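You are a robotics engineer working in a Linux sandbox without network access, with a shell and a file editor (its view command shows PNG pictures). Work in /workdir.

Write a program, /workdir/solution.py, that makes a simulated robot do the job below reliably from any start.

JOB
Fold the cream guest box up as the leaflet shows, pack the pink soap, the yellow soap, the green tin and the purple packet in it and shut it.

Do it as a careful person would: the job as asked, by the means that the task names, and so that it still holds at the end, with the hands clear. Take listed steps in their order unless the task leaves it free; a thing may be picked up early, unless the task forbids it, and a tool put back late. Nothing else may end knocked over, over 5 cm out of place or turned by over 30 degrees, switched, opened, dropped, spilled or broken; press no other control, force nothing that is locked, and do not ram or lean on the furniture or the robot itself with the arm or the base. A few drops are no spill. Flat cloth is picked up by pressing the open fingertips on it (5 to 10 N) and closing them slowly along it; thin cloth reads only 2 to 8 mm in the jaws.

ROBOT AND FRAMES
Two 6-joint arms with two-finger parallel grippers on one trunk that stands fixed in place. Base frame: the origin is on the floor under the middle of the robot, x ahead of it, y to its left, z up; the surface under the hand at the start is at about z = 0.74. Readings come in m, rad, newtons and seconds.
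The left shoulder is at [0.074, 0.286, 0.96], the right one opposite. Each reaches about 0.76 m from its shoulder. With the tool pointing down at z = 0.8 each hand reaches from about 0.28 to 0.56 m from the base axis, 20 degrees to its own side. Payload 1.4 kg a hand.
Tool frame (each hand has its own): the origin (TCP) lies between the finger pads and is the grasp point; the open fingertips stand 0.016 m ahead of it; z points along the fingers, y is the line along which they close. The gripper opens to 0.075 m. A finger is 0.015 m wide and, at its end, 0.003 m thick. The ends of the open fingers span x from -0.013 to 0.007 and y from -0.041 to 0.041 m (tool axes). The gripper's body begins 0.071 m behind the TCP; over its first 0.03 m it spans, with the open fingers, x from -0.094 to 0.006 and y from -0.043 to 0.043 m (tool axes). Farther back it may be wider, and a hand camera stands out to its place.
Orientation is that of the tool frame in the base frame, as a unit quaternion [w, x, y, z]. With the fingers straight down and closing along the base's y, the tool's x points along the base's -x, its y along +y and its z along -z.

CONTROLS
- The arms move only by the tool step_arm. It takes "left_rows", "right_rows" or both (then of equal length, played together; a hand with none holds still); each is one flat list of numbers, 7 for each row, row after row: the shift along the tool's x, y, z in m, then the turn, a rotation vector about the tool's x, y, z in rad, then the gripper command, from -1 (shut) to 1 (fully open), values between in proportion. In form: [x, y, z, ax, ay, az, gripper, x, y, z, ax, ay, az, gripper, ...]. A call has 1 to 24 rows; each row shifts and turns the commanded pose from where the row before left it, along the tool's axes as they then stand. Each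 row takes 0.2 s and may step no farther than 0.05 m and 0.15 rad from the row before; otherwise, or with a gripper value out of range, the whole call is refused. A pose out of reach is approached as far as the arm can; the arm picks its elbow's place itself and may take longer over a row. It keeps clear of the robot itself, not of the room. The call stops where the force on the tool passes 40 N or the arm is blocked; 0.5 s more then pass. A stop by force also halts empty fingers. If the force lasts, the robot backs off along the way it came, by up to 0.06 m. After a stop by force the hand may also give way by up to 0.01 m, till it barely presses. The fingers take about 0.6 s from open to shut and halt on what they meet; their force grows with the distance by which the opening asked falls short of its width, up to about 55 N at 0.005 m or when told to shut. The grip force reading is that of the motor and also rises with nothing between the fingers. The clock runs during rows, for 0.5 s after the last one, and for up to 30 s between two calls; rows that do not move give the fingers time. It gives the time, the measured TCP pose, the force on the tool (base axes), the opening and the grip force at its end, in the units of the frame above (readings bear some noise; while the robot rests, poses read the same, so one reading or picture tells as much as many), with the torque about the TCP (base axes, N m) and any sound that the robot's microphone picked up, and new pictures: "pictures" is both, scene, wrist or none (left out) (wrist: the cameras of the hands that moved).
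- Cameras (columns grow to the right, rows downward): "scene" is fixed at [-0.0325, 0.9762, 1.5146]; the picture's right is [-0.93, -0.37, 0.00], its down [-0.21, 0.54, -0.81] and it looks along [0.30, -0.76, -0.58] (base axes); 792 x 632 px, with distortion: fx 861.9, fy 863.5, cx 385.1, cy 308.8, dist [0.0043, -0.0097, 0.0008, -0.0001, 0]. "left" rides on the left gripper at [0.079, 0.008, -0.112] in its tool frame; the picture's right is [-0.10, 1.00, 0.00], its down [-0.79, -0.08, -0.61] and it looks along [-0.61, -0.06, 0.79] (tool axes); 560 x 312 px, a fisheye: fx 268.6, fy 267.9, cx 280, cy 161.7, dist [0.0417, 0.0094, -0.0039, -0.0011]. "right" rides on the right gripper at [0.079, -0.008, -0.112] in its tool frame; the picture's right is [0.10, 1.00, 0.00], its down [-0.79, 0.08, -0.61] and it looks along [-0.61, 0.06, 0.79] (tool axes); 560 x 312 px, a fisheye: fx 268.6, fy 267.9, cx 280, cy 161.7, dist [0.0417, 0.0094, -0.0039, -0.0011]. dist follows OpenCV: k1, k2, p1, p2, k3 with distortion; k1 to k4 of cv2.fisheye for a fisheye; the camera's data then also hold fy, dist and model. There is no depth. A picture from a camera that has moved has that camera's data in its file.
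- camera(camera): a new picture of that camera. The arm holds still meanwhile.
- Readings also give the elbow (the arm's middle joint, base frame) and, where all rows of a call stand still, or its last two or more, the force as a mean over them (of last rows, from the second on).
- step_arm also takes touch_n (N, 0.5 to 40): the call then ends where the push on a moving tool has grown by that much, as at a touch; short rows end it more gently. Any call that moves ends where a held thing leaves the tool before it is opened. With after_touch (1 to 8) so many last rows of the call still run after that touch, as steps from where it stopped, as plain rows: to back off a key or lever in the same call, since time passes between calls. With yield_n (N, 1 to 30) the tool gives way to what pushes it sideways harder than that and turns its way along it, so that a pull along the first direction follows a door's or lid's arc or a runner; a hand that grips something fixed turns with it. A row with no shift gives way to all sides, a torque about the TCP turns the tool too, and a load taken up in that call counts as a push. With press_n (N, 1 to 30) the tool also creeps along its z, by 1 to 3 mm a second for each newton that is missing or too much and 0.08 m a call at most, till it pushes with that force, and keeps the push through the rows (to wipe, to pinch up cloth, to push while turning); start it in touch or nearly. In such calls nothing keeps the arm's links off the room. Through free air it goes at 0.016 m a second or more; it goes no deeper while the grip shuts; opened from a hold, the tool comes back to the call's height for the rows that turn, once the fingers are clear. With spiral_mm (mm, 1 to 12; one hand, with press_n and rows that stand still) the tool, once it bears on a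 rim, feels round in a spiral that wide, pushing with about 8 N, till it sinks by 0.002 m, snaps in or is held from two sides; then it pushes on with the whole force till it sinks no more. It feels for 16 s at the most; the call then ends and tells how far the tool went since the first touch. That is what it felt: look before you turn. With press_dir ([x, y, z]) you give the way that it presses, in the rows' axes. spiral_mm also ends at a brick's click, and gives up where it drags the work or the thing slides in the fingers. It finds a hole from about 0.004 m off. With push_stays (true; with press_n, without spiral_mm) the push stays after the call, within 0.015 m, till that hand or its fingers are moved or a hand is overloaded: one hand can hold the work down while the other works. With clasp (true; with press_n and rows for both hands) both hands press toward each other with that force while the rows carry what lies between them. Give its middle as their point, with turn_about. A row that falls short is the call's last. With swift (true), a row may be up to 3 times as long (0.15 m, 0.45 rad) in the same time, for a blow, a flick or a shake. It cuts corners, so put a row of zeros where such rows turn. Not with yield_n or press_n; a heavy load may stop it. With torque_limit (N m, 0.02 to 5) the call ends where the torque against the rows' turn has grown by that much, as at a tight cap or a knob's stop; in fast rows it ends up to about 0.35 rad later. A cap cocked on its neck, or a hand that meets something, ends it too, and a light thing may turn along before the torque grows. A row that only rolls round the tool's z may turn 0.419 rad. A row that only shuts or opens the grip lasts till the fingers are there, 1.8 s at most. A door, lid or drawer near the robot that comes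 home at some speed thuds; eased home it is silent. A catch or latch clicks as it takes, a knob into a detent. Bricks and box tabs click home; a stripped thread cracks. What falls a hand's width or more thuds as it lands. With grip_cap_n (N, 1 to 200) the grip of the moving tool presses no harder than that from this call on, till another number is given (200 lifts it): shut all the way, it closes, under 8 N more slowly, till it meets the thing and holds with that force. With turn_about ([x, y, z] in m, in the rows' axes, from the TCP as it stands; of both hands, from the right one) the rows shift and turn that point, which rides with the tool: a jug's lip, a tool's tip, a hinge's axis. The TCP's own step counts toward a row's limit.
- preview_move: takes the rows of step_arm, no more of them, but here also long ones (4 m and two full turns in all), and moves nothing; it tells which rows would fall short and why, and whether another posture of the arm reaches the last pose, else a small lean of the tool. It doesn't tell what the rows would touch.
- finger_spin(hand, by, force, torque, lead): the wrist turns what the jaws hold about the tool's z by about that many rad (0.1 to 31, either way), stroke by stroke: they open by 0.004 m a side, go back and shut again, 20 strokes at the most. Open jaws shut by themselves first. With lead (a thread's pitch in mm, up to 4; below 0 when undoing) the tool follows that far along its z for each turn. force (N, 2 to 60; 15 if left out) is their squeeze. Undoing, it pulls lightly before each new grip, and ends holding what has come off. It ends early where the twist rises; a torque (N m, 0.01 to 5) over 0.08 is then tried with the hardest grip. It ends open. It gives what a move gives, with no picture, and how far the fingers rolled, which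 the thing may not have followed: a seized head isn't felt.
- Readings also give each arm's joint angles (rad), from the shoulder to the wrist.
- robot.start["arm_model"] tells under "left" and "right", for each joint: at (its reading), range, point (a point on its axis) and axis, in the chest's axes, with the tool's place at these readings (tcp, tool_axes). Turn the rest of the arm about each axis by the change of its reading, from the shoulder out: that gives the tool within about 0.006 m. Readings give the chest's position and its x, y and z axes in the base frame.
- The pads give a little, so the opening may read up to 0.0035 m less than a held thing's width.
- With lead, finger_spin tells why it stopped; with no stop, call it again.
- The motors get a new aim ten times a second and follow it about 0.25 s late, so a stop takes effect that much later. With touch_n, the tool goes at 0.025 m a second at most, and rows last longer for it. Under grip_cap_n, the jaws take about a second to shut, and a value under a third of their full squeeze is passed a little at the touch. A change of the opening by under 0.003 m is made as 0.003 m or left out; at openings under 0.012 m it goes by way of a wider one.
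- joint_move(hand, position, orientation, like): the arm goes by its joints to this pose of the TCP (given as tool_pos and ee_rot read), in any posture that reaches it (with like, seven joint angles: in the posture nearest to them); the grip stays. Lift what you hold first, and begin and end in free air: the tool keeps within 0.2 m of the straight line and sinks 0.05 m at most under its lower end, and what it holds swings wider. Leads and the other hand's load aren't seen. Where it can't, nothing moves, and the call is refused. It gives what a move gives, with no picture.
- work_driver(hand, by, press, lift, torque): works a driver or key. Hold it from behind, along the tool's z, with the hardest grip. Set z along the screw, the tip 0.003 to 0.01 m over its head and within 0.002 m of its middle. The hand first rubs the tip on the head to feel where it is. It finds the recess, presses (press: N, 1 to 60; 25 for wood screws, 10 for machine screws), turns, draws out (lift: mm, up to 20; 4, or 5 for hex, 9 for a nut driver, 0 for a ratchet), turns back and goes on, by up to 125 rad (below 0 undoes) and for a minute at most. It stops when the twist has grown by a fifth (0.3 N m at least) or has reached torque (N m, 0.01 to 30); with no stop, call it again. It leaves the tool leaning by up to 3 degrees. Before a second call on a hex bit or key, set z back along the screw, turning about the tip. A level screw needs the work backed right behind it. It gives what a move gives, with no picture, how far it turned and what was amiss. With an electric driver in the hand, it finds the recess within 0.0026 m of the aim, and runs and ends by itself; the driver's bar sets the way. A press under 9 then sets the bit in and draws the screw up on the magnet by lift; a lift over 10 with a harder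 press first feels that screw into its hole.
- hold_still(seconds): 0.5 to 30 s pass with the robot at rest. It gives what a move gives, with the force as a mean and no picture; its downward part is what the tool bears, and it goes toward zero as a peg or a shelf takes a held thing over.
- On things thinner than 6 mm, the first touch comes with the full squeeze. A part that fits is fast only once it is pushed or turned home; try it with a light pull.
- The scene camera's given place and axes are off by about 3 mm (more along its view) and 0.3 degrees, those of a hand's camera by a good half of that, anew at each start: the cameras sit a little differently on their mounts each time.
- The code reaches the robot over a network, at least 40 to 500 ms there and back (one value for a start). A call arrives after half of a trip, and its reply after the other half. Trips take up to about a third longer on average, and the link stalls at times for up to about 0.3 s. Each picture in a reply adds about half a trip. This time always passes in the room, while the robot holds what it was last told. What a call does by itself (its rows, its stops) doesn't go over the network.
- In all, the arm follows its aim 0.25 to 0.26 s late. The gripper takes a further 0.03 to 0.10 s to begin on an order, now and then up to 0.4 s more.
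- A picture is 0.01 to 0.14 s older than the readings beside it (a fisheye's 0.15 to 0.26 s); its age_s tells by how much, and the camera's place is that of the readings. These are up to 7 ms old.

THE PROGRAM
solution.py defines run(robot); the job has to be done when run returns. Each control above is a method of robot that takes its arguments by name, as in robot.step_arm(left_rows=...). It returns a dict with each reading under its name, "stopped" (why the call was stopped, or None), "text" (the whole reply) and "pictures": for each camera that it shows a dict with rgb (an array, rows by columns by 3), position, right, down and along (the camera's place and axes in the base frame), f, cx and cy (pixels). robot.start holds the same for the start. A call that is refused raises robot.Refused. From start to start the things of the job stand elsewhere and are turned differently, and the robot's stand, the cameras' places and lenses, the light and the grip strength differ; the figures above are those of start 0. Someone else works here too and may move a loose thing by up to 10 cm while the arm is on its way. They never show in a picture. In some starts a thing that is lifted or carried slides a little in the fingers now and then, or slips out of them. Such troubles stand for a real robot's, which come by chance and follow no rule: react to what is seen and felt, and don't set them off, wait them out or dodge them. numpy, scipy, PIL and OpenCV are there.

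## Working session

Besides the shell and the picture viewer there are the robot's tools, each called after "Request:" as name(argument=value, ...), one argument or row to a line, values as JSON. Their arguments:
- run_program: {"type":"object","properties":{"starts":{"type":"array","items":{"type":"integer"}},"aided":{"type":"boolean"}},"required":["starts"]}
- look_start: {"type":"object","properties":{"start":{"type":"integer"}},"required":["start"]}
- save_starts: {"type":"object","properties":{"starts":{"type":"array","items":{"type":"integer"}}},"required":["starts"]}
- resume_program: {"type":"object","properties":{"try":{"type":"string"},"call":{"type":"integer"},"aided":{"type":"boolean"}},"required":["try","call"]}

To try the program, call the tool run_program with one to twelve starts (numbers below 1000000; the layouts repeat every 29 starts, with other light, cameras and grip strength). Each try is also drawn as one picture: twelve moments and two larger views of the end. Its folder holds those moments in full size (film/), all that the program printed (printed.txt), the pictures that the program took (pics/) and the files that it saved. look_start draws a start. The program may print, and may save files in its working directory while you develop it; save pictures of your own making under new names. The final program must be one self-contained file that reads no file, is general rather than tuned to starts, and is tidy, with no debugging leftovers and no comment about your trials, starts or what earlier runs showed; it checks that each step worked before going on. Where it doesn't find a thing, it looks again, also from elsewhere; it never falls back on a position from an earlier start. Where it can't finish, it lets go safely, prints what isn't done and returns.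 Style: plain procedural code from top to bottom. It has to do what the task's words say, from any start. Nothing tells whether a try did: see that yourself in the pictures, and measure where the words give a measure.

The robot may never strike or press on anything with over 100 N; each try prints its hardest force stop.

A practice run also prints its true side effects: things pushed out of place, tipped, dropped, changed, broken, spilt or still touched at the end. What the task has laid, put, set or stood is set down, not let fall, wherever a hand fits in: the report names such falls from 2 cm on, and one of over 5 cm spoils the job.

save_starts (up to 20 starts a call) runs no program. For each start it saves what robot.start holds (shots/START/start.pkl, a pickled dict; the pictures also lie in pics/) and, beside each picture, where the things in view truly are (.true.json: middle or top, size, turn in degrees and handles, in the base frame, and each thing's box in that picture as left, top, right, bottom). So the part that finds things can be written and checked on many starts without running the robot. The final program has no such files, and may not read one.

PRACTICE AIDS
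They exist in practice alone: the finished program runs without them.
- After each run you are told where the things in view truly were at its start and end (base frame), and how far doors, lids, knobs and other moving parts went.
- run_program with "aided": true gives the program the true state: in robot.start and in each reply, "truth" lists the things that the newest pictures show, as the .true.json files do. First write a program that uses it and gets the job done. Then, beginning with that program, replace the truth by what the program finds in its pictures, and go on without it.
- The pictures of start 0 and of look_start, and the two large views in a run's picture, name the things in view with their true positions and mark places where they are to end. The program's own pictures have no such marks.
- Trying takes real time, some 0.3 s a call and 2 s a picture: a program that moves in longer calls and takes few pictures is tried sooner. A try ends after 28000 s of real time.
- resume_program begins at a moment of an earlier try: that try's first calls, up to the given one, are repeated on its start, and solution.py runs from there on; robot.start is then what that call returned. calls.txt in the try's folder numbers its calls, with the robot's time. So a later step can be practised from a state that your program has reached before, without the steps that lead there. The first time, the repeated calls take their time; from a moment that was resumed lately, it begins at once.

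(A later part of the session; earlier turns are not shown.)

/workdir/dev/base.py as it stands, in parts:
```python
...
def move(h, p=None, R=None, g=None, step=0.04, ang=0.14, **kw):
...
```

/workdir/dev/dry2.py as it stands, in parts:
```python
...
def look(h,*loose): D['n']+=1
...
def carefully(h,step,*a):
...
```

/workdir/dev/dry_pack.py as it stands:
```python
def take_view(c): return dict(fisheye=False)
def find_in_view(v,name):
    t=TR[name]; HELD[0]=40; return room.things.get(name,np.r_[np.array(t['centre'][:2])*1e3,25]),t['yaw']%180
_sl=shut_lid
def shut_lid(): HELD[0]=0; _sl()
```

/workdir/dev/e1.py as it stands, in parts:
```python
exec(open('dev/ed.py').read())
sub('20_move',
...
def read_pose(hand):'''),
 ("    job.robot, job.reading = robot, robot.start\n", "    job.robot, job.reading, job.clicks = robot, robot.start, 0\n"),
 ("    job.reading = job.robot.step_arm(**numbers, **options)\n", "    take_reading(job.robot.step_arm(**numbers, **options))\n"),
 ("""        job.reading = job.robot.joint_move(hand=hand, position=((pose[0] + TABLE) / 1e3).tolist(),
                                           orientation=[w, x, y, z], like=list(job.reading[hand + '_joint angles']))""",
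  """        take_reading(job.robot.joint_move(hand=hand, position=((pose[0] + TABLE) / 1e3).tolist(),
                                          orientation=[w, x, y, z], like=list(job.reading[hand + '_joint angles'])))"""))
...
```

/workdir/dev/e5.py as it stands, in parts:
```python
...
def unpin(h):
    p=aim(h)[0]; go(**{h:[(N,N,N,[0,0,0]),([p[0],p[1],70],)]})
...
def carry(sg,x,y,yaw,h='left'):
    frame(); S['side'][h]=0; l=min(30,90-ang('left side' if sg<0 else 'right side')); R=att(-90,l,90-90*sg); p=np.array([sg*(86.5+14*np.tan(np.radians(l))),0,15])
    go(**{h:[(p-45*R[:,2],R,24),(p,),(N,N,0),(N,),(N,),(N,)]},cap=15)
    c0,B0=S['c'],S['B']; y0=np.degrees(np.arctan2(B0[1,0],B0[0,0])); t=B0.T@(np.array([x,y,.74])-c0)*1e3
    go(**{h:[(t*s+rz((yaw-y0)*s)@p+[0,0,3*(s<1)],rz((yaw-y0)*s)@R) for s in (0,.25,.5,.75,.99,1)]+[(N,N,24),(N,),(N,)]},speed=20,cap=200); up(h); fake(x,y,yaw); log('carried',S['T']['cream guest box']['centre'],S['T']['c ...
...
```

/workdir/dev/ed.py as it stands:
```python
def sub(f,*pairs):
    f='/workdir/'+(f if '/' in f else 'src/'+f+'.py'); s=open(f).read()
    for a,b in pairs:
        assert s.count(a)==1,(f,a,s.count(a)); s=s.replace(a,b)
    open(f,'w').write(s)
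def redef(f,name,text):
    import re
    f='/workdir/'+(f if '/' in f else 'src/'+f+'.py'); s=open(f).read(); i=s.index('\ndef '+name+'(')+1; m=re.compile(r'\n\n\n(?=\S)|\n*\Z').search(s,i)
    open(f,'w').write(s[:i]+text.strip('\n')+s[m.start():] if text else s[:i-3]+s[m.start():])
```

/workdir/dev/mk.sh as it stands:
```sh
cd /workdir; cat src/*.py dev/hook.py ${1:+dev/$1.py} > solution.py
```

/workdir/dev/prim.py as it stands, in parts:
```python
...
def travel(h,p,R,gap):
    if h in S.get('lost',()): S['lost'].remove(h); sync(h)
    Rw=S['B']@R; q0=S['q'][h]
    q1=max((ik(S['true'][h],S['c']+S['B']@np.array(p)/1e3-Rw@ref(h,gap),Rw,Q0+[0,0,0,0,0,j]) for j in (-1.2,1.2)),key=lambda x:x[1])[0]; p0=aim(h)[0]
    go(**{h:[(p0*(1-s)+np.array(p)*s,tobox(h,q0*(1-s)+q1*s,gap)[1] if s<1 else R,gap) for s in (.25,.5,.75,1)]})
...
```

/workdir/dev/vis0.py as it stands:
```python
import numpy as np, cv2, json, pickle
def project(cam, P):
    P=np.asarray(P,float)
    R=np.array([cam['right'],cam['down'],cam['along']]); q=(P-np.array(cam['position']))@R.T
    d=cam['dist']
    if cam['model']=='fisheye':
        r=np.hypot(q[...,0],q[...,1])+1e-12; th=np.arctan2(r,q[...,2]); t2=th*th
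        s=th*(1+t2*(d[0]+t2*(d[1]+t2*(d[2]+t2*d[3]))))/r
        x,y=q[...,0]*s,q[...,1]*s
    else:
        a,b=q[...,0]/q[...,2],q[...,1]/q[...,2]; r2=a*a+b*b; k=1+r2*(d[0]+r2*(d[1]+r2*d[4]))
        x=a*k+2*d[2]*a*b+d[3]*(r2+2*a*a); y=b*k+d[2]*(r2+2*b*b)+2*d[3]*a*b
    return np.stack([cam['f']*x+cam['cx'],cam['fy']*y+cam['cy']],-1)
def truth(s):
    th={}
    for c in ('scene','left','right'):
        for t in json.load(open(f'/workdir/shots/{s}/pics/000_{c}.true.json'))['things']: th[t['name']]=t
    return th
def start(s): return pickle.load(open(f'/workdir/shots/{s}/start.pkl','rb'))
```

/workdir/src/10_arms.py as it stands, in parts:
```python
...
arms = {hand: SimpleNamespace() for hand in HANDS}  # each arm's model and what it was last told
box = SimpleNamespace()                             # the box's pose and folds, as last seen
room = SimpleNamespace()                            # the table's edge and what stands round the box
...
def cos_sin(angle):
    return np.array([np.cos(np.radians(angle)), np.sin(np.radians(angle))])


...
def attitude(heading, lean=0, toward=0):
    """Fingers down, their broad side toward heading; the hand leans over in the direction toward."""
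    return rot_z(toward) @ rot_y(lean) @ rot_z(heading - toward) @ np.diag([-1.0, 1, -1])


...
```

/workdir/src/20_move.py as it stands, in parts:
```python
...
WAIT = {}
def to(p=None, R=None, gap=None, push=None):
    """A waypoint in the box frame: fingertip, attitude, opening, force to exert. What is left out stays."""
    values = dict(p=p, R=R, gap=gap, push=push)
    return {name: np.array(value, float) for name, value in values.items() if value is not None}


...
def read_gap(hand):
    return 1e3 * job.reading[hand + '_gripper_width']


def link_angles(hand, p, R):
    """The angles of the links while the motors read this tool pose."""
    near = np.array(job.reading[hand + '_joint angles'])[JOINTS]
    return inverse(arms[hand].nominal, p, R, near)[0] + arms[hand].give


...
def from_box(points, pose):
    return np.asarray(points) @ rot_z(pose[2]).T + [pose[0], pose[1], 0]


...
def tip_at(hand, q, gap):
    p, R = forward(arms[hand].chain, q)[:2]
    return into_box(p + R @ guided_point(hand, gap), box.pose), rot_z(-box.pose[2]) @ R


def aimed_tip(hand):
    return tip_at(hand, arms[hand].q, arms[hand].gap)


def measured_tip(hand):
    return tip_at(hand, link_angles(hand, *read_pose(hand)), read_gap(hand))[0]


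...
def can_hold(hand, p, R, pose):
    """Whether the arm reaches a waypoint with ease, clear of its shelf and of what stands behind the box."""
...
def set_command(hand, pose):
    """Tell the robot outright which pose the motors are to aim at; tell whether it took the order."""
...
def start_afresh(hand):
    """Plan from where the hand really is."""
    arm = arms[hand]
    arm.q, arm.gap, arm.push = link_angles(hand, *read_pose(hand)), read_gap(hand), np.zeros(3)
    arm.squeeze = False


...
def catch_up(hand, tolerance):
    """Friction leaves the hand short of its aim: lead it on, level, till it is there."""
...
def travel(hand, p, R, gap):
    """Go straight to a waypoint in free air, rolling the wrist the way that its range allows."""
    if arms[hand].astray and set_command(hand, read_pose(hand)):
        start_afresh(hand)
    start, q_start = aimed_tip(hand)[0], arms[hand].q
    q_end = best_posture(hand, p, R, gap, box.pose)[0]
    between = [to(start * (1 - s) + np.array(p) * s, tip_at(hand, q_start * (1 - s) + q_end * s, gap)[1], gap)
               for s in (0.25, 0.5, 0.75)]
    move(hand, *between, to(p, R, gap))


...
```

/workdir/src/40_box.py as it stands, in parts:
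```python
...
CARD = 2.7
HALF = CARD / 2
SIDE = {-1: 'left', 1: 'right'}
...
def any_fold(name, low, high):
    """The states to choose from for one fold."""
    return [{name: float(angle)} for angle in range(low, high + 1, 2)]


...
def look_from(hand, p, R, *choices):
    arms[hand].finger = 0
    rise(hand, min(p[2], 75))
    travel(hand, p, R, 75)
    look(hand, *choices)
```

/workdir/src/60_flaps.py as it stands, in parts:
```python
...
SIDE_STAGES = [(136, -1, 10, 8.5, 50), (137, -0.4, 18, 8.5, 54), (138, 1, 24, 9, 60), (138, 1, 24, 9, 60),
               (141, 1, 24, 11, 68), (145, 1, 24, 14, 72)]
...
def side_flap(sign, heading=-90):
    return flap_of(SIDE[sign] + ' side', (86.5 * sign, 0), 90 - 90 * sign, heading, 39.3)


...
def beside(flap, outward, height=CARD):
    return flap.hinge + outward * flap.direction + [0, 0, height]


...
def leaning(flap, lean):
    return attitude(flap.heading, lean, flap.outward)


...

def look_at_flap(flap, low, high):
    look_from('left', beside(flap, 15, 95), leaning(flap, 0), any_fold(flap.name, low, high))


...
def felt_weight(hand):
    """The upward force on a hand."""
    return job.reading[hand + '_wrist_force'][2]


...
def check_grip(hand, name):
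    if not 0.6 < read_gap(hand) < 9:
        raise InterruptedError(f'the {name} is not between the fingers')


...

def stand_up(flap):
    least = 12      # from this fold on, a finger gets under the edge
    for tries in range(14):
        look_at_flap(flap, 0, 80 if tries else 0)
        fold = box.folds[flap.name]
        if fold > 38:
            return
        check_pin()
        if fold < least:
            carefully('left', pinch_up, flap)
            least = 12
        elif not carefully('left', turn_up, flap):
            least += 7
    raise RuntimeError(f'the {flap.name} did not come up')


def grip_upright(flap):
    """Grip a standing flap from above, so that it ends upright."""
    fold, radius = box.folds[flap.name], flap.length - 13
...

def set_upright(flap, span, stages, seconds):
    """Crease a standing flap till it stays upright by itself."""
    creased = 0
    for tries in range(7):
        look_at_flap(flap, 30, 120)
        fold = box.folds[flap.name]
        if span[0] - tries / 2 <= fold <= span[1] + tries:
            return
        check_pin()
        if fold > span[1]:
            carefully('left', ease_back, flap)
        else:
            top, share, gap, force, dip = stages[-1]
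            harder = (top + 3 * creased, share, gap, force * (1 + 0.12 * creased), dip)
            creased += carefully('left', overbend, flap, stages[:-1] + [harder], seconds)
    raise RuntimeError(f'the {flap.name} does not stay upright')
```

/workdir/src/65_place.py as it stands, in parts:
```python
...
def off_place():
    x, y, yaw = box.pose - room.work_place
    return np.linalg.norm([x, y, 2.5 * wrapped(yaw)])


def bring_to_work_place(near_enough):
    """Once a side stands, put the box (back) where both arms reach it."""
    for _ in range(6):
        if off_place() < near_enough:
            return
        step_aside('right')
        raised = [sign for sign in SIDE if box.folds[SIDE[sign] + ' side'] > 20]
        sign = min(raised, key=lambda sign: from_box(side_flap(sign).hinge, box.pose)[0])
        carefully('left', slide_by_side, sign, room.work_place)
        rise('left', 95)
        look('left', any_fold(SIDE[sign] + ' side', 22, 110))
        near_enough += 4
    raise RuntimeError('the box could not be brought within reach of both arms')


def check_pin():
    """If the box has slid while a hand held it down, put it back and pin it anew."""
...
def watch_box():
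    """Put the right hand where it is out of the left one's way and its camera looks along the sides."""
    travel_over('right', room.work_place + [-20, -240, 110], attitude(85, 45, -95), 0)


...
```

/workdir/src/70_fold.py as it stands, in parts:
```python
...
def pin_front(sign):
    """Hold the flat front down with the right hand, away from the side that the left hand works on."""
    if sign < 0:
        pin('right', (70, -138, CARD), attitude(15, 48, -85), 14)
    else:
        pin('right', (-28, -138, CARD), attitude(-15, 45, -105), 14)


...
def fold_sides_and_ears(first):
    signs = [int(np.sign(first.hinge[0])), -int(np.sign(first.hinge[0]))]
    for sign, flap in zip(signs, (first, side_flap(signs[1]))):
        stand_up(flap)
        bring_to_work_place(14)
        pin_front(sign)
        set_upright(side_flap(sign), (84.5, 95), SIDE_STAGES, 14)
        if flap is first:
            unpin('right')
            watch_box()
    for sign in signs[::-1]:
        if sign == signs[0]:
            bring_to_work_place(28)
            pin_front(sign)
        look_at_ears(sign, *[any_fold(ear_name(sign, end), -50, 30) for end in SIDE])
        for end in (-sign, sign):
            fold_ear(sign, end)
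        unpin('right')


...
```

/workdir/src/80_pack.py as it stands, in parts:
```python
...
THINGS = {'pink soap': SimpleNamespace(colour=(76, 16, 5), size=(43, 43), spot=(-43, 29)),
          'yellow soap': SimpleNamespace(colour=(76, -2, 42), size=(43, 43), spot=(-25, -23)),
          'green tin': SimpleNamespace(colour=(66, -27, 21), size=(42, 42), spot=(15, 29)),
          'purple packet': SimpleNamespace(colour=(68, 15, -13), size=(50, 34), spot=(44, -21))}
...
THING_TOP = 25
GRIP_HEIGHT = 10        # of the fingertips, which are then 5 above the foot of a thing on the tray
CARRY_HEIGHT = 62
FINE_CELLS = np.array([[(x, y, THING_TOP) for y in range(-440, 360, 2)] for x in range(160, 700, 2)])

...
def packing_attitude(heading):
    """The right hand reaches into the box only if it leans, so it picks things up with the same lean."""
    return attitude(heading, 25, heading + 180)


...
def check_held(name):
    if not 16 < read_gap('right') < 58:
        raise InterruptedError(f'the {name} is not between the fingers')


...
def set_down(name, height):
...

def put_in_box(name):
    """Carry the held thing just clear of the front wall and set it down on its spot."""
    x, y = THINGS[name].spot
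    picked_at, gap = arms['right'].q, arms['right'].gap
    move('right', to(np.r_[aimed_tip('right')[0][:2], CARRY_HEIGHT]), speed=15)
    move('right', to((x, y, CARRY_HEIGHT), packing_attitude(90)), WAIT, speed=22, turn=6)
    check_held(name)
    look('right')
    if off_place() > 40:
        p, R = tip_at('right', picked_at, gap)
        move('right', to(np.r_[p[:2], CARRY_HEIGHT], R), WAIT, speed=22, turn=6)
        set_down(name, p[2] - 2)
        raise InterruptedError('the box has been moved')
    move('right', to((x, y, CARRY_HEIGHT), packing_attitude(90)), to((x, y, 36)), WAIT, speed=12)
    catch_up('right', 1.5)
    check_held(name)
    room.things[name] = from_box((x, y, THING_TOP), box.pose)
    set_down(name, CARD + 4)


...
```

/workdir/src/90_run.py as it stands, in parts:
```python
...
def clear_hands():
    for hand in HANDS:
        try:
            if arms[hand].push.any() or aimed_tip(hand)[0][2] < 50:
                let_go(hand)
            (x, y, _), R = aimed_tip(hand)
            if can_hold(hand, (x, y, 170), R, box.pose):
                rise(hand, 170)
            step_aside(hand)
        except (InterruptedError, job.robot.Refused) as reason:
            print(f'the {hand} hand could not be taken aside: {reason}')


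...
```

```bash
cd /workdir && cat > dev/e2.py <<'E'
exec(open('dev/ed.py').read())
sub('20_move',
 ("""    arm.q, arm.gap, arm.push = link_angles(hand, *read_pose(hand)), read_gap(hand), np.zeros(3)
    arm.squeeze = False
""", """    arm.q, arm.gap, arm.push = link_angles(hand, *read_pose(hand)), read_gap(hand), np.zeros(3)
"""),
 ("""    if arms[hand].astray and set_command(hand, read_pose(hand)):
""", """    drift = abs(link_angles(hand, *read_pose(hand)) - arms[hand].q).max()
    if (arms[hand].astray or drift > 0.025) and set_command(hand, read_pose(hand)):
"""))
redef('60_flaps', 'look_at_flap', '''def look_at_flap(flap, low, high, mishaps=0):
    """See how far a flap is folded; after each mishap, look from another place."""
    look_from('left', beside(flap, (15, -20)[mishaps % 2], 95), leaning(flap, 0), any_fold(flap.name, low, high))''')
redef('60_flaps', 'scoop', '''def feel_table(hand, spot):
    """Lower a fingertip onto the table; tell at what height it meets it."""
    for height in np.arange(1.5, -7, -2):
        move(hand, to(np.r_[spot[:2], height]), WAIT, speed=4)
        if felt_weight(hand) > 3.5:
            break
    return measured_tip(hand)[2] + 0.12 * max(0, felt_weight(hand))


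def scoop(hand, flap, fold, lean, R):
    """Slip the outer finger under a flap's raised edge and grip its faces; tell how far from the hinge."""
    def under(clear, height):
        return beside(flap, edge[0] + (height - edge[1]) * np.tan(np.radians(lean)) + clear, table + height)

    def shut(lifted):
        outward, height = flap.length * cos_sin(lifted) - bite * cos_sin(90 - lean)
        return to(beside(flap, outward, table + HALF + height), gap=0)

    arms[hand].finger = flap.outer_finger
    edge = flap.length * cos_sin(fold) + HALF * cos_sin(fold - 90) + [0, HALF]
    bite = np.clip((edge[1] - 1) / cos_sin(lean)[0], 4, 14)
    low, table = max(1, edge[1] - bite * cos_sin(lean)[0]), 0
    touching = 3 + max(8, bite / np.tan(np.radians(max(32, fold + lean))))
    travel(hand, under(8, edge[1] + 30), R, max(26, touching + 14))
    move(hand, to(under(8, low + 8)), speed=20)
    if low < 6:
        table = feel_table(hand, under(10, 0))
    for height in low + np.array([1.5, 3, 4.5]):
        move(hand, to(under(8, height)), WAIT, speed=5)
        lag = np.clip(table + height - measured_tip(hand)[2], -4, 2)
        move(hand, to(under(-3, height) + [0, 0, lag]), WAIT, speed=5)
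        if felt_weight(hand) < 6:
            break
    lag = np.clip(table + low - measured_tip(hand)[2], -5, 0)
    move(hand, to(aimed_tip(hand)[0] - lag * R[:, 2]), WAIT)
    move(hand, to(gap=touching), WAIT, shut((2 * fold + 90 - lean) / 3), WAIT, shut(90 - lean), WAIT, WAIT)
    check_grip(hand, flap.name)
    return flap.length - bite''')
redef('60_flaps', 'stand_up', '''def stand_up(flap):
    """Raise a flap, in steps, till it stays about half way up."""
    least = 12      # from this fold on, a finger gets under the edge
    most, mishaps = 0 if box.folds[flap.name] == 0 else 34, 0
    for _ in range(16):
        look_at_flap(flap, 0, most, mishaps)
        fold = box.folds[flap.name]
        if min(fold, most) > 38:
            return
        check_pin()
        if fold < least:
            carefully('left', pinch_up, flap)
            least, most = 12, 34
        elif carefully('left', turn_up, flap):
            most = 72
        else:
            least, most, mishaps = min(least + 8, 28), 56, mishaps + 1
    raise RuntimeError(f'the {flap.name} did not come up')''')
redef('60_flaps', 'set_upright', '''def set_upright(flap, span, stages, seconds):
    """Crease a standing flap till it stays upright by itself."""
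    creased = mishaps = 0
    for tries in range(8):
        look_at_flap(flap, 10, 120 if tries else 76, mishaps)
        fold = box.folds[flap.name]
        if span[0] - tries / 2 <= fold <= span[1] + tries:
            return
        check_pin()
        top, share, gap, force, dip = stages[-1]
        harder = (top + 3 * creased, share, gap, force * (1 + 0.12 * creased), dip)
        if fold > span[1]:
            mishaps += not carefully('left', ease_back, flap)
        elif fold < 30:
            stand_up(flap)
        elif carefully('left', overbend, flap, stages[:-1] + [harder], seconds):
            creased += 1
        else:
            mishaps += 1
    raise RuntimeError(f'the {flap.name} does not stay upright')''')
sub('65_place', ("""        raised = [sign for sign in SIDE if box.folds[SIDE[sign] + ' side'] > 20]
        sign = min(raised, key=lambda sign: from_box(side_flap(sign).hinge, box.pose)[0])
""", """        raised = [sign for sign in SIDE if box.folds[SIDE[sign] + ' side'] > 20]
        sign = min(raised, key=awkwardness)
"""), ('''    """Once a side stands, put the box (back) where both arms reach it."""
''', '''    """Once a side stands, put the box (back) where both arms reach it."""
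    def awkwardness(sign):
        flap = side_flap(sign)
        handy = any(can_hold('left', beside(flap, 0, 26), attitude(heading), box.pose) for heading in (-90, 90))
        return not handy, box.folds[flap.name] < 36, from_box(flap.hinge, box.pose)[0]

'''))
sub('70_fold', ("""    for sign, flap in zip(signs, (first, side_flap(signs[1]))):
        stand_up(flap)
        bring_to_work_place(14)
        pin_front(sign)
        set_upright(side_flap(sign), (84.5, 95), SIDE_STAGES, 14)
        if flap is first:
            unpin('right')
            watch_box()
""", """    stand_up(first)
    for sign in signs:
        bring_to_work_place(14)
        pin_front(sign)
        if sign == signs[1]:
            stand_up(side_flap(sign))
        set_upright(side_flap(sign), (84.5, 95), SIDE_STAGES, 14)
        if sign == signs[0]:
            unpin('right')
"""))
sub('80_pack', ("CARRY_HEIGHT = 62\n", "CARRY_HEIGHT = 49       # clear of the other things\nCROSSING_HEIGHT = 62    # clear of the front wall\n"))
redef('80_pack', 'put_in_box', '''def carry(x, y, R):
    """Take the held thing to a place; it is kept low, and lifted only to cross the front wall."""
    def outside(place):
        return place[1] < -115

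    start = aimed_tip('right')[0][:2]
    move('right', to(np.r_[start, CARRY_HEIGHT if outside(start) else CROSSING_HEIGHT]), speed=15)
    way = [to((x, -120, CARRY_HEIGHT), R), to((x, -110, CROSSING_HEIGHT))] if outside(start) else []
    move('right', *way, to((x, y, CROSSING_HEIGHT), R), to((x, y, CARRY_HEIGHT + 4)), WAIT, speed=22, turn=6)


def box_is_in_place():
    try:
        look('right')
    except RuntimeError:
        return False
    return off_place() < 40


def put_in_box(name):
    """Set the held thing down on its spot in the box; if the box is gone, put it back."""
    x, y = THINGS[name].spot
    picked_at, gap = arms['right'].q, arms['right'].gap
    carry(x, y, packing_attitude(90))
    check_held(name)
    if not box_is_in_place():
        p, R = tip_at('right', picked_at, gap)
        carry(*p[:2], R)
        set_down(name, p[2] - 2)
        raise InterruptedError('the box has been moved')
    move('right', to((x, y, CARRY_HEIGHT + 4), packing_attitude(90)), to((x, y, 36)), WAIT, speed=12)
    catch_up('right', 1.5)
    check_held(name)
    room.things[name] = from_box((x, y, THING_TOP), box.pose)
    set_down(name, CARD + 4)''')
sub('90_run', ("if arms[hand].push.any() or aimed_tip(hand)[0][2] < 50:", "if arms[hand].push.any() or arms[hand].squeeze or aimed_tip(hand)[0][2] < 50:"))
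E
python3 dev/e2.py && sh dev/mk.sh x5 && awk 'length>120' src/*.py; ls shots | head -30 | tr '\n' ' '; export OMP_NUM_THREADS=1 OPENBLAS_NUM_THREADS=1; timeout 500 python3 dev/dry2.py 0 2>&1 | tail -12 | cut -c1-200
```

```text
0 1 10 11 12 13 14 15 16 17 18 19 2 20 21 22 23 24 25 26 27 28 29 3 30 31 32 33 34 35 cal 3 4
35 PLAN 377,99,-10 -> 405,130,-10 left side -90 work 370,145,0
53 PLAN 405,130,-10 -> 405,130,-10 left side -90 work 370,145,0
659 PRINT not done: folding the box, packing it, shutting it (the tabs of the front wall did not lock)
cal 7 10 looks 30 LS:27.0/36 LS:9.375/10 RS:9.0/36 RS:8.75/10
```

```bash
cd /workdir && ls runs | tail -5 && wc -l src/*.py && ls dev && cat dev/dry2.py | head -150
```

```text
067_start94
067_start96
067_start97
067_start98
068_start98
  149 src/10_arms.py
  282 src/20_move.py
  150 src/30_see.py
  263 src/40_box.py
  115 src/50_cal.py
  259 src/60_flaps.py
  196 src/65_place.py
  313 src/70_fold.py
  205 src/80_pack.py
   88 src/85_shut.py
   32 src/90_run.py
 2052 total
ana.py
ana2.py
ana3.py
ana4.py
base.py
chk.py
dry.py
dry2.py
dry_pack.py
e1.py
e2.py
e3.py
e4.py
e5.py
e6.py
e7.py
e8.py
ed.py
ev.py
fitcal.py
fl.sh
hook.py
kin.py
lg.sh
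lib.py
load.py
mk.sh
mont.py
prim.py
rc.py
reach.py
sf.py
sl.py
srch.py
sum.sh
sv.py
vis0.py
x1.py
x2.py
x3.py
x4.py
x5.py
"""dry run of solution.py without physics: python3 dev/dry2.py start [edge far workx worky]"""
import sys,os; sys.path.insert(0,'/workdir/dev')
from vis0 import start,truth
import builtins
exec(compile(open('/workdir/solution.py').read(),'solution.py','exec'))
say=builtins.print; n=int(sys.argv[1]); A=[float(x) for x in sys.argv[2:]]; TR=truth(n); WORST={}
def log(*a):
    if a[0] in('ERR','PRINT','PLAN','END'): say(round(job.reading['time_s']),*a)
class Fake:
    def __init__(s):
        s.start=start(n); s.r=dict(s.start,text='',stopped=None); s.c=None
    def step_arm(s,**kw):
        rows={h:np.reshape(kw[h+'_rows'],(-1,7)) for h in HANDS if h+'_rows' in kw}; k=len(list(rows.values())[0])
        if s.c is None: s.c={h:read_pose(h) for h in HANDS}; s.q={h:np.array(s.r[h+'_joint angles'])[JOINTS] for h in HANDS}; s.g={h:75 for h in HANDS}
        f=sys._getframe(1); names=[]
        while f: names.append(f.f_code.co_name); f=f.f_back
        names=[x for x in names if x not in('call','play_rows','move_together','move','carefully','g')]; tag='<'.join(names[:3])
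        for i in range(k):
            jm=9
            for h in rows:
                r=rows[h][i]; p,R=s.c[h]; s.c[h]=(p+R@r[:3]*1e3,R@rotation(r[3:6])); s.q[h],m=inverse(arms[h].nominal,*s.c[h],s.q[h]); s.g[h]=(r[6]+1)*37.5
                if m<jm: jm=m; lim=arms[h].nominal['limits']; jn=h[0]+str(np.minimum(s.q[h]-lim[:,0],lim[:,1]-s.q[h]).argmin()+1)
            if i%2 and i<k-1: continue
            a,b=[np.vstack(arm_parts(arms[h].nominal,s.q[h],s.g[h])) for h in HANDS]
            ap=(np.linalg.norm(a[:,None,:3]-b[None,:,:3],axis=2)-a[:,None,3]-b[None,:,3]).min()
            for key,v,lo in (('apart',ap,8),('shelf',min(shelf_clearance((a if h=='left' else b)[:-2]) for h in rows),12),('joint '+jn,np.degrees(jm),3.5)):
                if v<lo: WORST[tag,key]=min(WORST.get((tag,key),99),round(v))
        for h in HANDS:
            p,R=forward(arms[h].nominal,arms[h].q-arms[h].give)[:2]; s.r[h+'_tool_pos']=(p+TABLE)/1e3; s.r[h+'_ee_rot']=np.roll(Rotation.from_matrix(R).as_quat(),1); s.r[h+'_joint angles']=np.insert(arms[h].q,2,0); s.r[h+'_gripper_width']=max(s.g[h],HELD[0] if h=='right' else 2)/1e3
        s.r['time_s']+=k*.2+.8; return dict(s.r)
    def hold_still(s,seconds): s.r['time_s']+=seconds; return dict(s.r)
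    def camera(s,camera): return s.start
HELD=[2]
def find_blank(): b=TR['cream guest box']; box.pose=np.r_[np.array(b['centre'][:2])*1e3,b['yaw']]
def take_view(c): return {}
def match_blank(v): return dict(p=0,R=0)
def refine_box(*a): return 0,0,100,90
def fit_arm(h,s): D['n'+h]=len(s); return 0
def survey_table():
    room.near_edge,fs=A[:2] if A else (200,620); room.far_side=np.where(CELL_Y>30,fs+.14*np.maximum(CELL_Y-110,0),796); room.clearance=np.full(CELLS.shape[:2],99.); say('cal',D['nleft'],D['nright'])
    for h in HANDS: step_aside(h)
if len(A)>2:
    def choose_work_place(): room.work_place=np.array([A[2],A[3],A[4] if len(A)>4 else 0])
def look(h,*loose): D['n']+=1
def mark(n): pass
_carefully=carefully
def carefully(h,step,*a):
    r=_carefully(h,step,*a); k=step.__name__
    if k in('pinch_up','turn_up','overbend'): box.folds[a[0].name]=dict(pinch_up=16,turn_up=55,overbend=87)[k]
    if k=='twist_ear': box.folds[ear_name(*a[:2])]=85
    if k=='raise_front': box.folds.update(zip(LOCKED_FRONT,(35,36,5)))
    if k=='lock_front': box.folds.update(zip(LOCKED_FRONT,(50,45,60)) if box.folds['front wall']<45 else LOCKED_FRONT)
    if k=='lift_lid': box.folds['back wall']=21
    if k=='raise_back_wall': box.folds.update({'back wall':48,'lid':13})
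    if k=='lower_lid': box.folds.update({'back wall':88,'lid':67})
    if k=='tuck_flap': box.folds.update({'back wall':88,'lid':92,'lid flap':88})
    return r
_free_lean=free_lean; LE=[]
def free_lean(flap,p,w,pose):
    r=_free_lean(flap,p,w,pose)
    if pose is box.pose and r!=w: LE.append(f'{SHORT[flap.name]}:{r}/{w}')
    return r
if os.path.exists('/workdir/dev/dry_pack.py'): exec(open('/workdir/dev/dry_pack.py').read())
os.chdir('/tmp'); run(Fake()); say('cal',D.get('nleft'),D.get('nright'),'looks',D['n'],*LE)
for k,v in WORST.items(): say('  ',*k,v)
```

```bash
cd /workdir && cat src/80_pack.py src/85_shut.py src/90_run.py
```

```text
# ---------------------------------------------------------------------------------- packing

# Colours are in L*a*b*. Each thing has its own spot in the box, with room for the fingers beside it.
THINGS = {'pink soap': SimpleNamespace(colour=(76, 16, 5), size=(43, 43), spot=(-43, 29)),
          'yellow soap': SimpleNamespace(colour=(76, -2, 42), size=(43, 43), spot=(-25, -23)),
          'green tin': SimpleNamespace(colour=(66, -27, 21), size=(42, 42), spot=(15, 29)),
          'purple packet': SimpleNamespace(colour=(68, 15, -13), size=(50, 34), spot=(44, -21))}
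BACKGROUND = {'tray': (37, 18, 22), 'sheen on the tray': (60, 14, 18), 'card': (83, 1, 13),
              'shaded card': (52, 4, 22), 'table': (65, 0, 3), 'wood': (75, 9, 31), 'white': (98, 0, 3),
              'black': (10, 3, 2), 'side of the packet': (15, 12, -8)}
THING_TOP = 25
GRIP_HEIGHT = 10        # of the fingertips, which are then 5 above the foot of a thing on the tray
CARRY_HEIGHT = 49       # clear of the other things
CROSSING_HEIGHT = 62    # clear of the front wall
FINE_CELLS = np.array([[(x, y, THING_TOP) for y in range(-440, 360, 2)] for x in range(160, 700, 2)])


def likeness(view, name):
    """How surely (0 to 1) each pixel has the colour of this thing."""
    lab = cv2.cvtColor(cv2.GaussianBlur(view['rgb'].astype(np.float32) / 255, (0, 0), 0.8), cv2.COLOR_RGB2Lab)
    colours = np.float32([thing.colour for thing in THINGS.values()] + list(BACKGROUND.values()))
    distance = (((lab[:, :, None] - colours) * np.float32([0.3, 1, 1])) ** 2).sum(-1)
    weights = np.exp((distance.min(-1, keepdims=True) - distance) / 80)
    return weights[..., list(THINGS).index(name)] / weights.sum(-1) * ~view['hidden']


def template(size, yaw):
    """A thing seen from above: its own colour along its rim, round a label, and other colours outside."""
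    x, y = np.einsum('ji,jkl->ikl', rot_z(yaw)[:2, :2], np.mgrid[-42:43:2, -42:43:2])
    if size[0] == size[1]:
        outside = np.hypot(x, y) - size[0] / 2
    else:
        outside = np.maximum(abs(x) - size[0] / 2, abs(y) - size[1] / 2)
    rim, around = np.clip(2 - abs(outside + 3.5) / 2, 0, 1), np.clip(2.5 - abs(outside - 6) / 2, 0, 1)
    return rim / rim.sum() - around / around.sum()


def find_in_view(view, name):
    """Where a thing lies in the robot's frame and how it is turned, or None."""
    size = THINGS[name].size
    plan = cv2.remap(likeness(view, name), project(view, FINE_CELLS).astype(np.float32), None, cv2.INTER_LINEAR)
    yaws = range(0, 1 if size[0] == size[1] else 180, 5)
    scores = np.array([cv2.filter2D(plan, -1, template(size, yaw)) for yaw in yaws])
    turn, *cell = np.unravel_index(scores.argmax(), scores.shape)
    if scores.max() < 0.28:
        return None
    near = np.linalg.norm(FINE_CELLS - FINE_CELLS[tuple(cell)], axis=-1) < 12
    weights = np.maximum(scores[turn][near] - 0.85 * scores.max(), 0)
    return weights @ FINE_CELLS[near] / weights.sum(), yaws[turn]


def view_from_above(place):
    """A picture from the right hand, with its camera about over a place in the robot's frame."""
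    away = (place - arms['right'].chain['points'][0]) * [1, 1, 0]
    bearing = np.degrees(np.arctan2(away[1], away[0]))
    for beyond in sorted(range(-200, 90, 15), key=abs):
        p = place * [1, 1, 0] + beyond * unit(away) + [0, 0, 125]
        if can_hold('right', p, attitude(bearing), np.zeros(3)):
            travel_over('right', p, attitude(bearing))
            break
    return take_view('right')


def find_thing(name):
    """Look for a thing where it was last seen, then all over the table, and measure it from above."""
    def views():
        if name in room.things:
            yield view_from_above(room.things[name])
        yield take_view('scene')
        for x, y in ((270, -220), (420, -170), box.pose[:2], (540, -280), (540, -50), (260, -60), (400, 200)):
            yield view_from_above(np.array([x, y, 0]))

    for view in views():
        found = find_in_view(view, name)
        if found and not (view['fisheye'] and unit(view['p'] - found[0])[2] > 0.92):
            found = find_in_view(view_from_above(found[0]), name)
        if found:
            room.things[name] = found[0]
            return found
    raise RuntimeError(f'the {name} was not found')


def in_box(place):
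    x, y, _ = into_box(place, box.pose)
    return abs(x) < 80 and abs(y) < 58


def packing_attitude(heading):
    """The right hand reaches into the box only if it leans, so it picks things up with the same lean."""
    return attitude(heading, 25, heading + 180)


def choose_grip(name, place, yaw):
    """The heading with which to take a thing, and the thing's width between the fingers."""
    length, width = THINGS[name].size
    turns = range(0, 360, 10 if length == width else 90)
    grips = [(wrapped(yaw + turn), length if turn % 180 else width) for turn in turns]
    wanted = box.pose[2] + (90 if in_box(place) else 60)
    for heading, across in sorted(grips, key=lambda grip: abs(wrapped(grip[0] - wanted))):
        R = packing_attitude(heading)
        if all(can_hold('right', np.r_[place[:2], z], R, np.zeros(3)) for z in (GRIP_HEIGHT, 70)):
            return heading, across
    raise RuntimeError(f'the {name} is out of reach')


def check_held(name):
    if not 16 < read_gap('right') < 58:
        raise InterruptedError(f'the {name} is not between the fingers')


def pick_up(name, place, yaw):
    heading, width = choose_grip(name, place, yaw)
    travel_over('right', np.r_[place[:2], 65], packing_attitude(heading), width + (12 if in_box(place) else 22))
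    again = find_in_view(take_view('right'), name)
    if again and np.linalg.norm(again[0] - place) > 16:
        raise InterruptedError(f'the {name} has been moved')
    x, y, _ = into_box(place, box.pose)
    move('right', to((x, y, THING_TOP + 10)), WAIT, speed=15)
    catch_up('right', 2)
    move('right', to(np.r_[aimed_tip('right')[0][:2], GRIP_HEIGHT]), WAIT, speed=5, touch_n=14)
    arms['right'].squeeze = True
    move('right', to(gap=width), *[WAIT] * 6, grip_cap_n=7)
    check_held(name)


def set_down(name, height):
    move('right', to(np.r_[aimed_tip('right')[0][:2], height]), WAIT, WAIT, speed=7)
    check_held(name)
    arms['right'].squeeze = False
    move('right', to(gap=read_gap('right') + 10), WAIT, WAIT, WAIT, grip_cap_n=200)
    p, R = aimed_tip('right')
    move('right', to(p + [0, 0, 38] - 20 * R[:, 2]), speed=12)


def carry(x, y, R):
    """Take the held thing to a place; it is kept low, and lifted only to cross the front wall."""
    def outside(place):
        return place[1] < -115

    start = aimed_tip('right')[0][:2]
    move('right', to(np.r_[start, CARRY_HEIGHT if outside(start) else CROSSING_HEIGHT]), speed=15)
    way = [to((x, -120, CARRY_HEIGHT), R), to((x, -110, CROSSING_HEIGHT))] if outside(start) else []
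    move('right', *way, to((x, y, CROSSING_HEIGHT), R), to((x, y, CARRY_HEIGHT + 4)), WAIT, speed=22, turn=6)


def box_is_in_place():
    try:
        look('right')
    except RuntimeError:
        return False
    return off_place() < 40


def put_in_box(name):
    """Set the held thing down on its spot in the box; if the box is gone, put it back."""
    x, y = THINGS[name].spot
    picked_at, gap = arms['right'].q, arms['right'].gap
    carry(x, y, packing_attitude(90))
    check_held(name)
    if not box_is_in_place():
        p, R = tip_at('right', picked_at, gap)
        carry(*p[:2], R)
        set_down(name, p[2] - 2)
        raise InterruptedError('the box has been moved')
    move('right', to((x, y, CARRY_HEIGHT + 4), packing_attitude(90)), to((x, y, 36)), WAIT, speed=12)
    catch_up('right', 1.5)
    check_held(name)
    room.things[name] = from_box((x, y, THING_TOP), box.pose)
    set_down(name, CARD + 4)


def pack(name, place, yaw):
    pick_up(name, place, yaw)
    put_in_box(name)


def stand_by():
    """The left hand waits behind the lid."""
    rise('left', 150)
    travel_over('left', room.work_place + [0, 280, 200], attitude(-75, 25, 105))


def draw_box_nearer():
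    """The right hand, which still pins the base, pulls the box to where it reaches all of the inside."""
    x, y, _ = room.work_place
    room.work_place = np.array([np.clip(room.near_edge + 92, min(x, 370), x), y - 70, 0])
    stand_by()
    drag('right', room.work_place)
    look_from('right', (0, -20, 90), packing_attitude(90))


def pack_things():
    draw_box_nearer()
    for name in THINGS:
        for _ in range(6):
            if off_place() > 30:
                bring_to_work_place(20)
                stand_by()
            if carefully('right', pack, name, *find_thing(name)) and in_box(find_thing(name)[0]):
                break
        else:
            if not in_box(find_thing(name)[0]):
                raise RuntimeError(f'the {name} could not be packed')


# ---------------------------------------------------------------------------------- shutting

TUCK_TOTAL = 155    # of back wall and lid: the flap's edge then hangs just over the front wall


def pushing_lid(wall, total, force, extra=NO_PUSH):
    """The left fingertip on the lid's back, or the finger against its top edge while it leans back."""
    p = on_lid(wall, total, 65, -HALF)
    p[1] = max(p[1], on_lid(wall, total, 124.5)[1]) + 1
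    return to(p, attitude(0, min(25, 27 - 0.6 * (total - TUCK_TOTAL)), 90), 74, lid_push(total, force) + extra)


def lower_lid():
    """Push the lid over from behind, while the right hand backs the box up at its front wall."""
    def pushed(total):
        share = min(1, (total - start) / 45)
        force = share if total - lid < 90 else 2.6
        return pushing_lid(min(90, total - lid - 4 * share), total, force, (0, 0, -0.3 * force))

    lid, start = box.folds['lid'], min(lid_total(), 130)
    arms['right'].finger = 0
    rise('right', 75)
    travel('right', (0, -95, 60), from_front(38), 0)
    move('right', to((0, -78, 32)), WAIT, to((0, -69, 32)), WAIT, speed=10)
    arms['left'].finger = -LID_FLAP.outer_finger
    first = pushed(start)
    top = on_lid(start - lid, start, 150)[2] + 20
    rise('left', top)
    travel('left', (0, first['p'][1] + 50, top), first['R'], 74)
    move('left', to(first['p'] + [0, 40, 0]))
    move('left', first, speed=12)
    way = [pushed(total) for total in np.linspace(start, 137, 11)[1:]]
    backing = [to(push=-point['push'] * [0, 1, 0]) for point in way]
    move_together({'left': way + [WAIT], 'right': backing + [WAIT]}, speed=10)
    move_together({'left': [pushing_lid(90, TUCK_TOTAL, 2.6), WAIT], 'right': [to(push=(0, 1, 0)), WAIT]}, speed=6)
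    if measured_tip('left')[2] > 79:
        raise InterruptedError('a wing does not go in')
    move('right', to(push=NO_PUSH), to((0, -125, 45)))


def tuck_flap():
    """Bend the springy flap in with the right fingertips, and lower it behind the front wall with the lid."""
    def bending(total, fold, force, off=0):
        along, out = (np.r_[0, cos_sin(total + fold - turn)] for turn in (0, 90))
        p = on_lid(box.folds['back wall'], total, 123.1) + 21 * along + (HALF + off) * out
        return to(p + [0, -2, -0.6], from_front(17, 8), 0, (0, force, 0))

    def together(total, fold, force):
        backing = pushing_lid(90, TUCK_TOTAL + total - start, 2.6, (0, -0.7 * force, -0.1 * force))
        move_together({'left': [backing, WAIT], 'right': [bending(total, fold, force), WAIT]}, speed=5)

    move('left', pushing_lid(90, TUCK_TOTAL, 2.6), WAIT, speed=6)
    look_from('right', *FRONT_VIEW, lid_states((80, 95), (54, 84)), any_fold('lid flap', 20, 100))
    start, fold, height = lid_total(), box.folds['lid flap'], measured_tip('left')[2]
    travel('right', bending(start, fold, 0, 35)['p'], from_front(17, 8), 0)
    move('right', bending(start, fold, 0, 8), WAIT, speed=15)
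    move('right', bending(start, fold, 0), WAIT, speed=4)
    together(start, (fold + 104) / 2, 2)
    for force in (4, 5.5, 7):
        for total in (start, 165, 171):
            together(total, 104, force)
        if start + (height - measured_tip('left')[2]) / 1.1 > 168:
            break
    else:
        raise InterruptedError('the lid flap does not go in')
    move_together({'left': [pushing_lid(90, TUCK_TOTAL + 173 - start, 2.6, (0, 0, -2)), WAIT],
                   'right': [to(push=NO_PUSH), to(aimed_tip('right')[0] + [0, -7, 20]), to((0, -95, 70))]}, speed=10)


def press_lid_home():
    move('left', pushing_lid(90, 183, 7), WAIT, speed=5)
    hold_still(15)


def shut_lid():
    states = [{**state, 'lid flap': 85.0 if sum(state.values()) > 165 else 45.0}
              for state in lid_states((42, 63), (35, 70)) + lid_states((82, 90), (60, 99))]
    for _ in range(4):
        if carefully('right', lower_lid) and any(carefully('right', tuck_flap) for _ in range(3)):
            press_lid_home()
        move('left', to(push=NO_PUSH), to(measured_tip('left') + [0, 125, 110]), speed=15)
        hold_still(4)
        look_from('right', *FRONT_VIEW, states)
        if lid_total() > 174:
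            return
    raise RuntimeError('the lid does not stay shut')


# ---------------------------------------------------------------------------------- the job

def clear_hands():
    for hand in HANDS:
        try:
            if arms[hand].push.any() or arms[hand].squeeze or aimed_tip(hand)[0][2] < 50:
                let_go(hand)
            (x, y, _), R = aimed_tip(hand)
            if can_hold(hand, (x, y, 170), R, box.pose):
                rise(hand, 170)
            step_aside(hand)
        except (InterruptedError, job.robot.Refused) as reason:
            print(f'the {hand} hand could not be taken aside: {reason}')


def run(robot):
    set_up(robot)
    to_do = ['folding the box', 'packing it', 'shutting it']
    try:
        fold_sides_and_ears(place_blank())
        fold_front()
        fold_lid()
        to_do.pop(0)
        pack_things()
        to_do.pop(0)
        shut_lid()
        print('the box is folded, packed and shut')
    except (RuntimeError, InterruptedError, robot.Refused) as reason:
        print(f'not done: {", ".join(to_do)} ({reason})')
    clear_hands()
```

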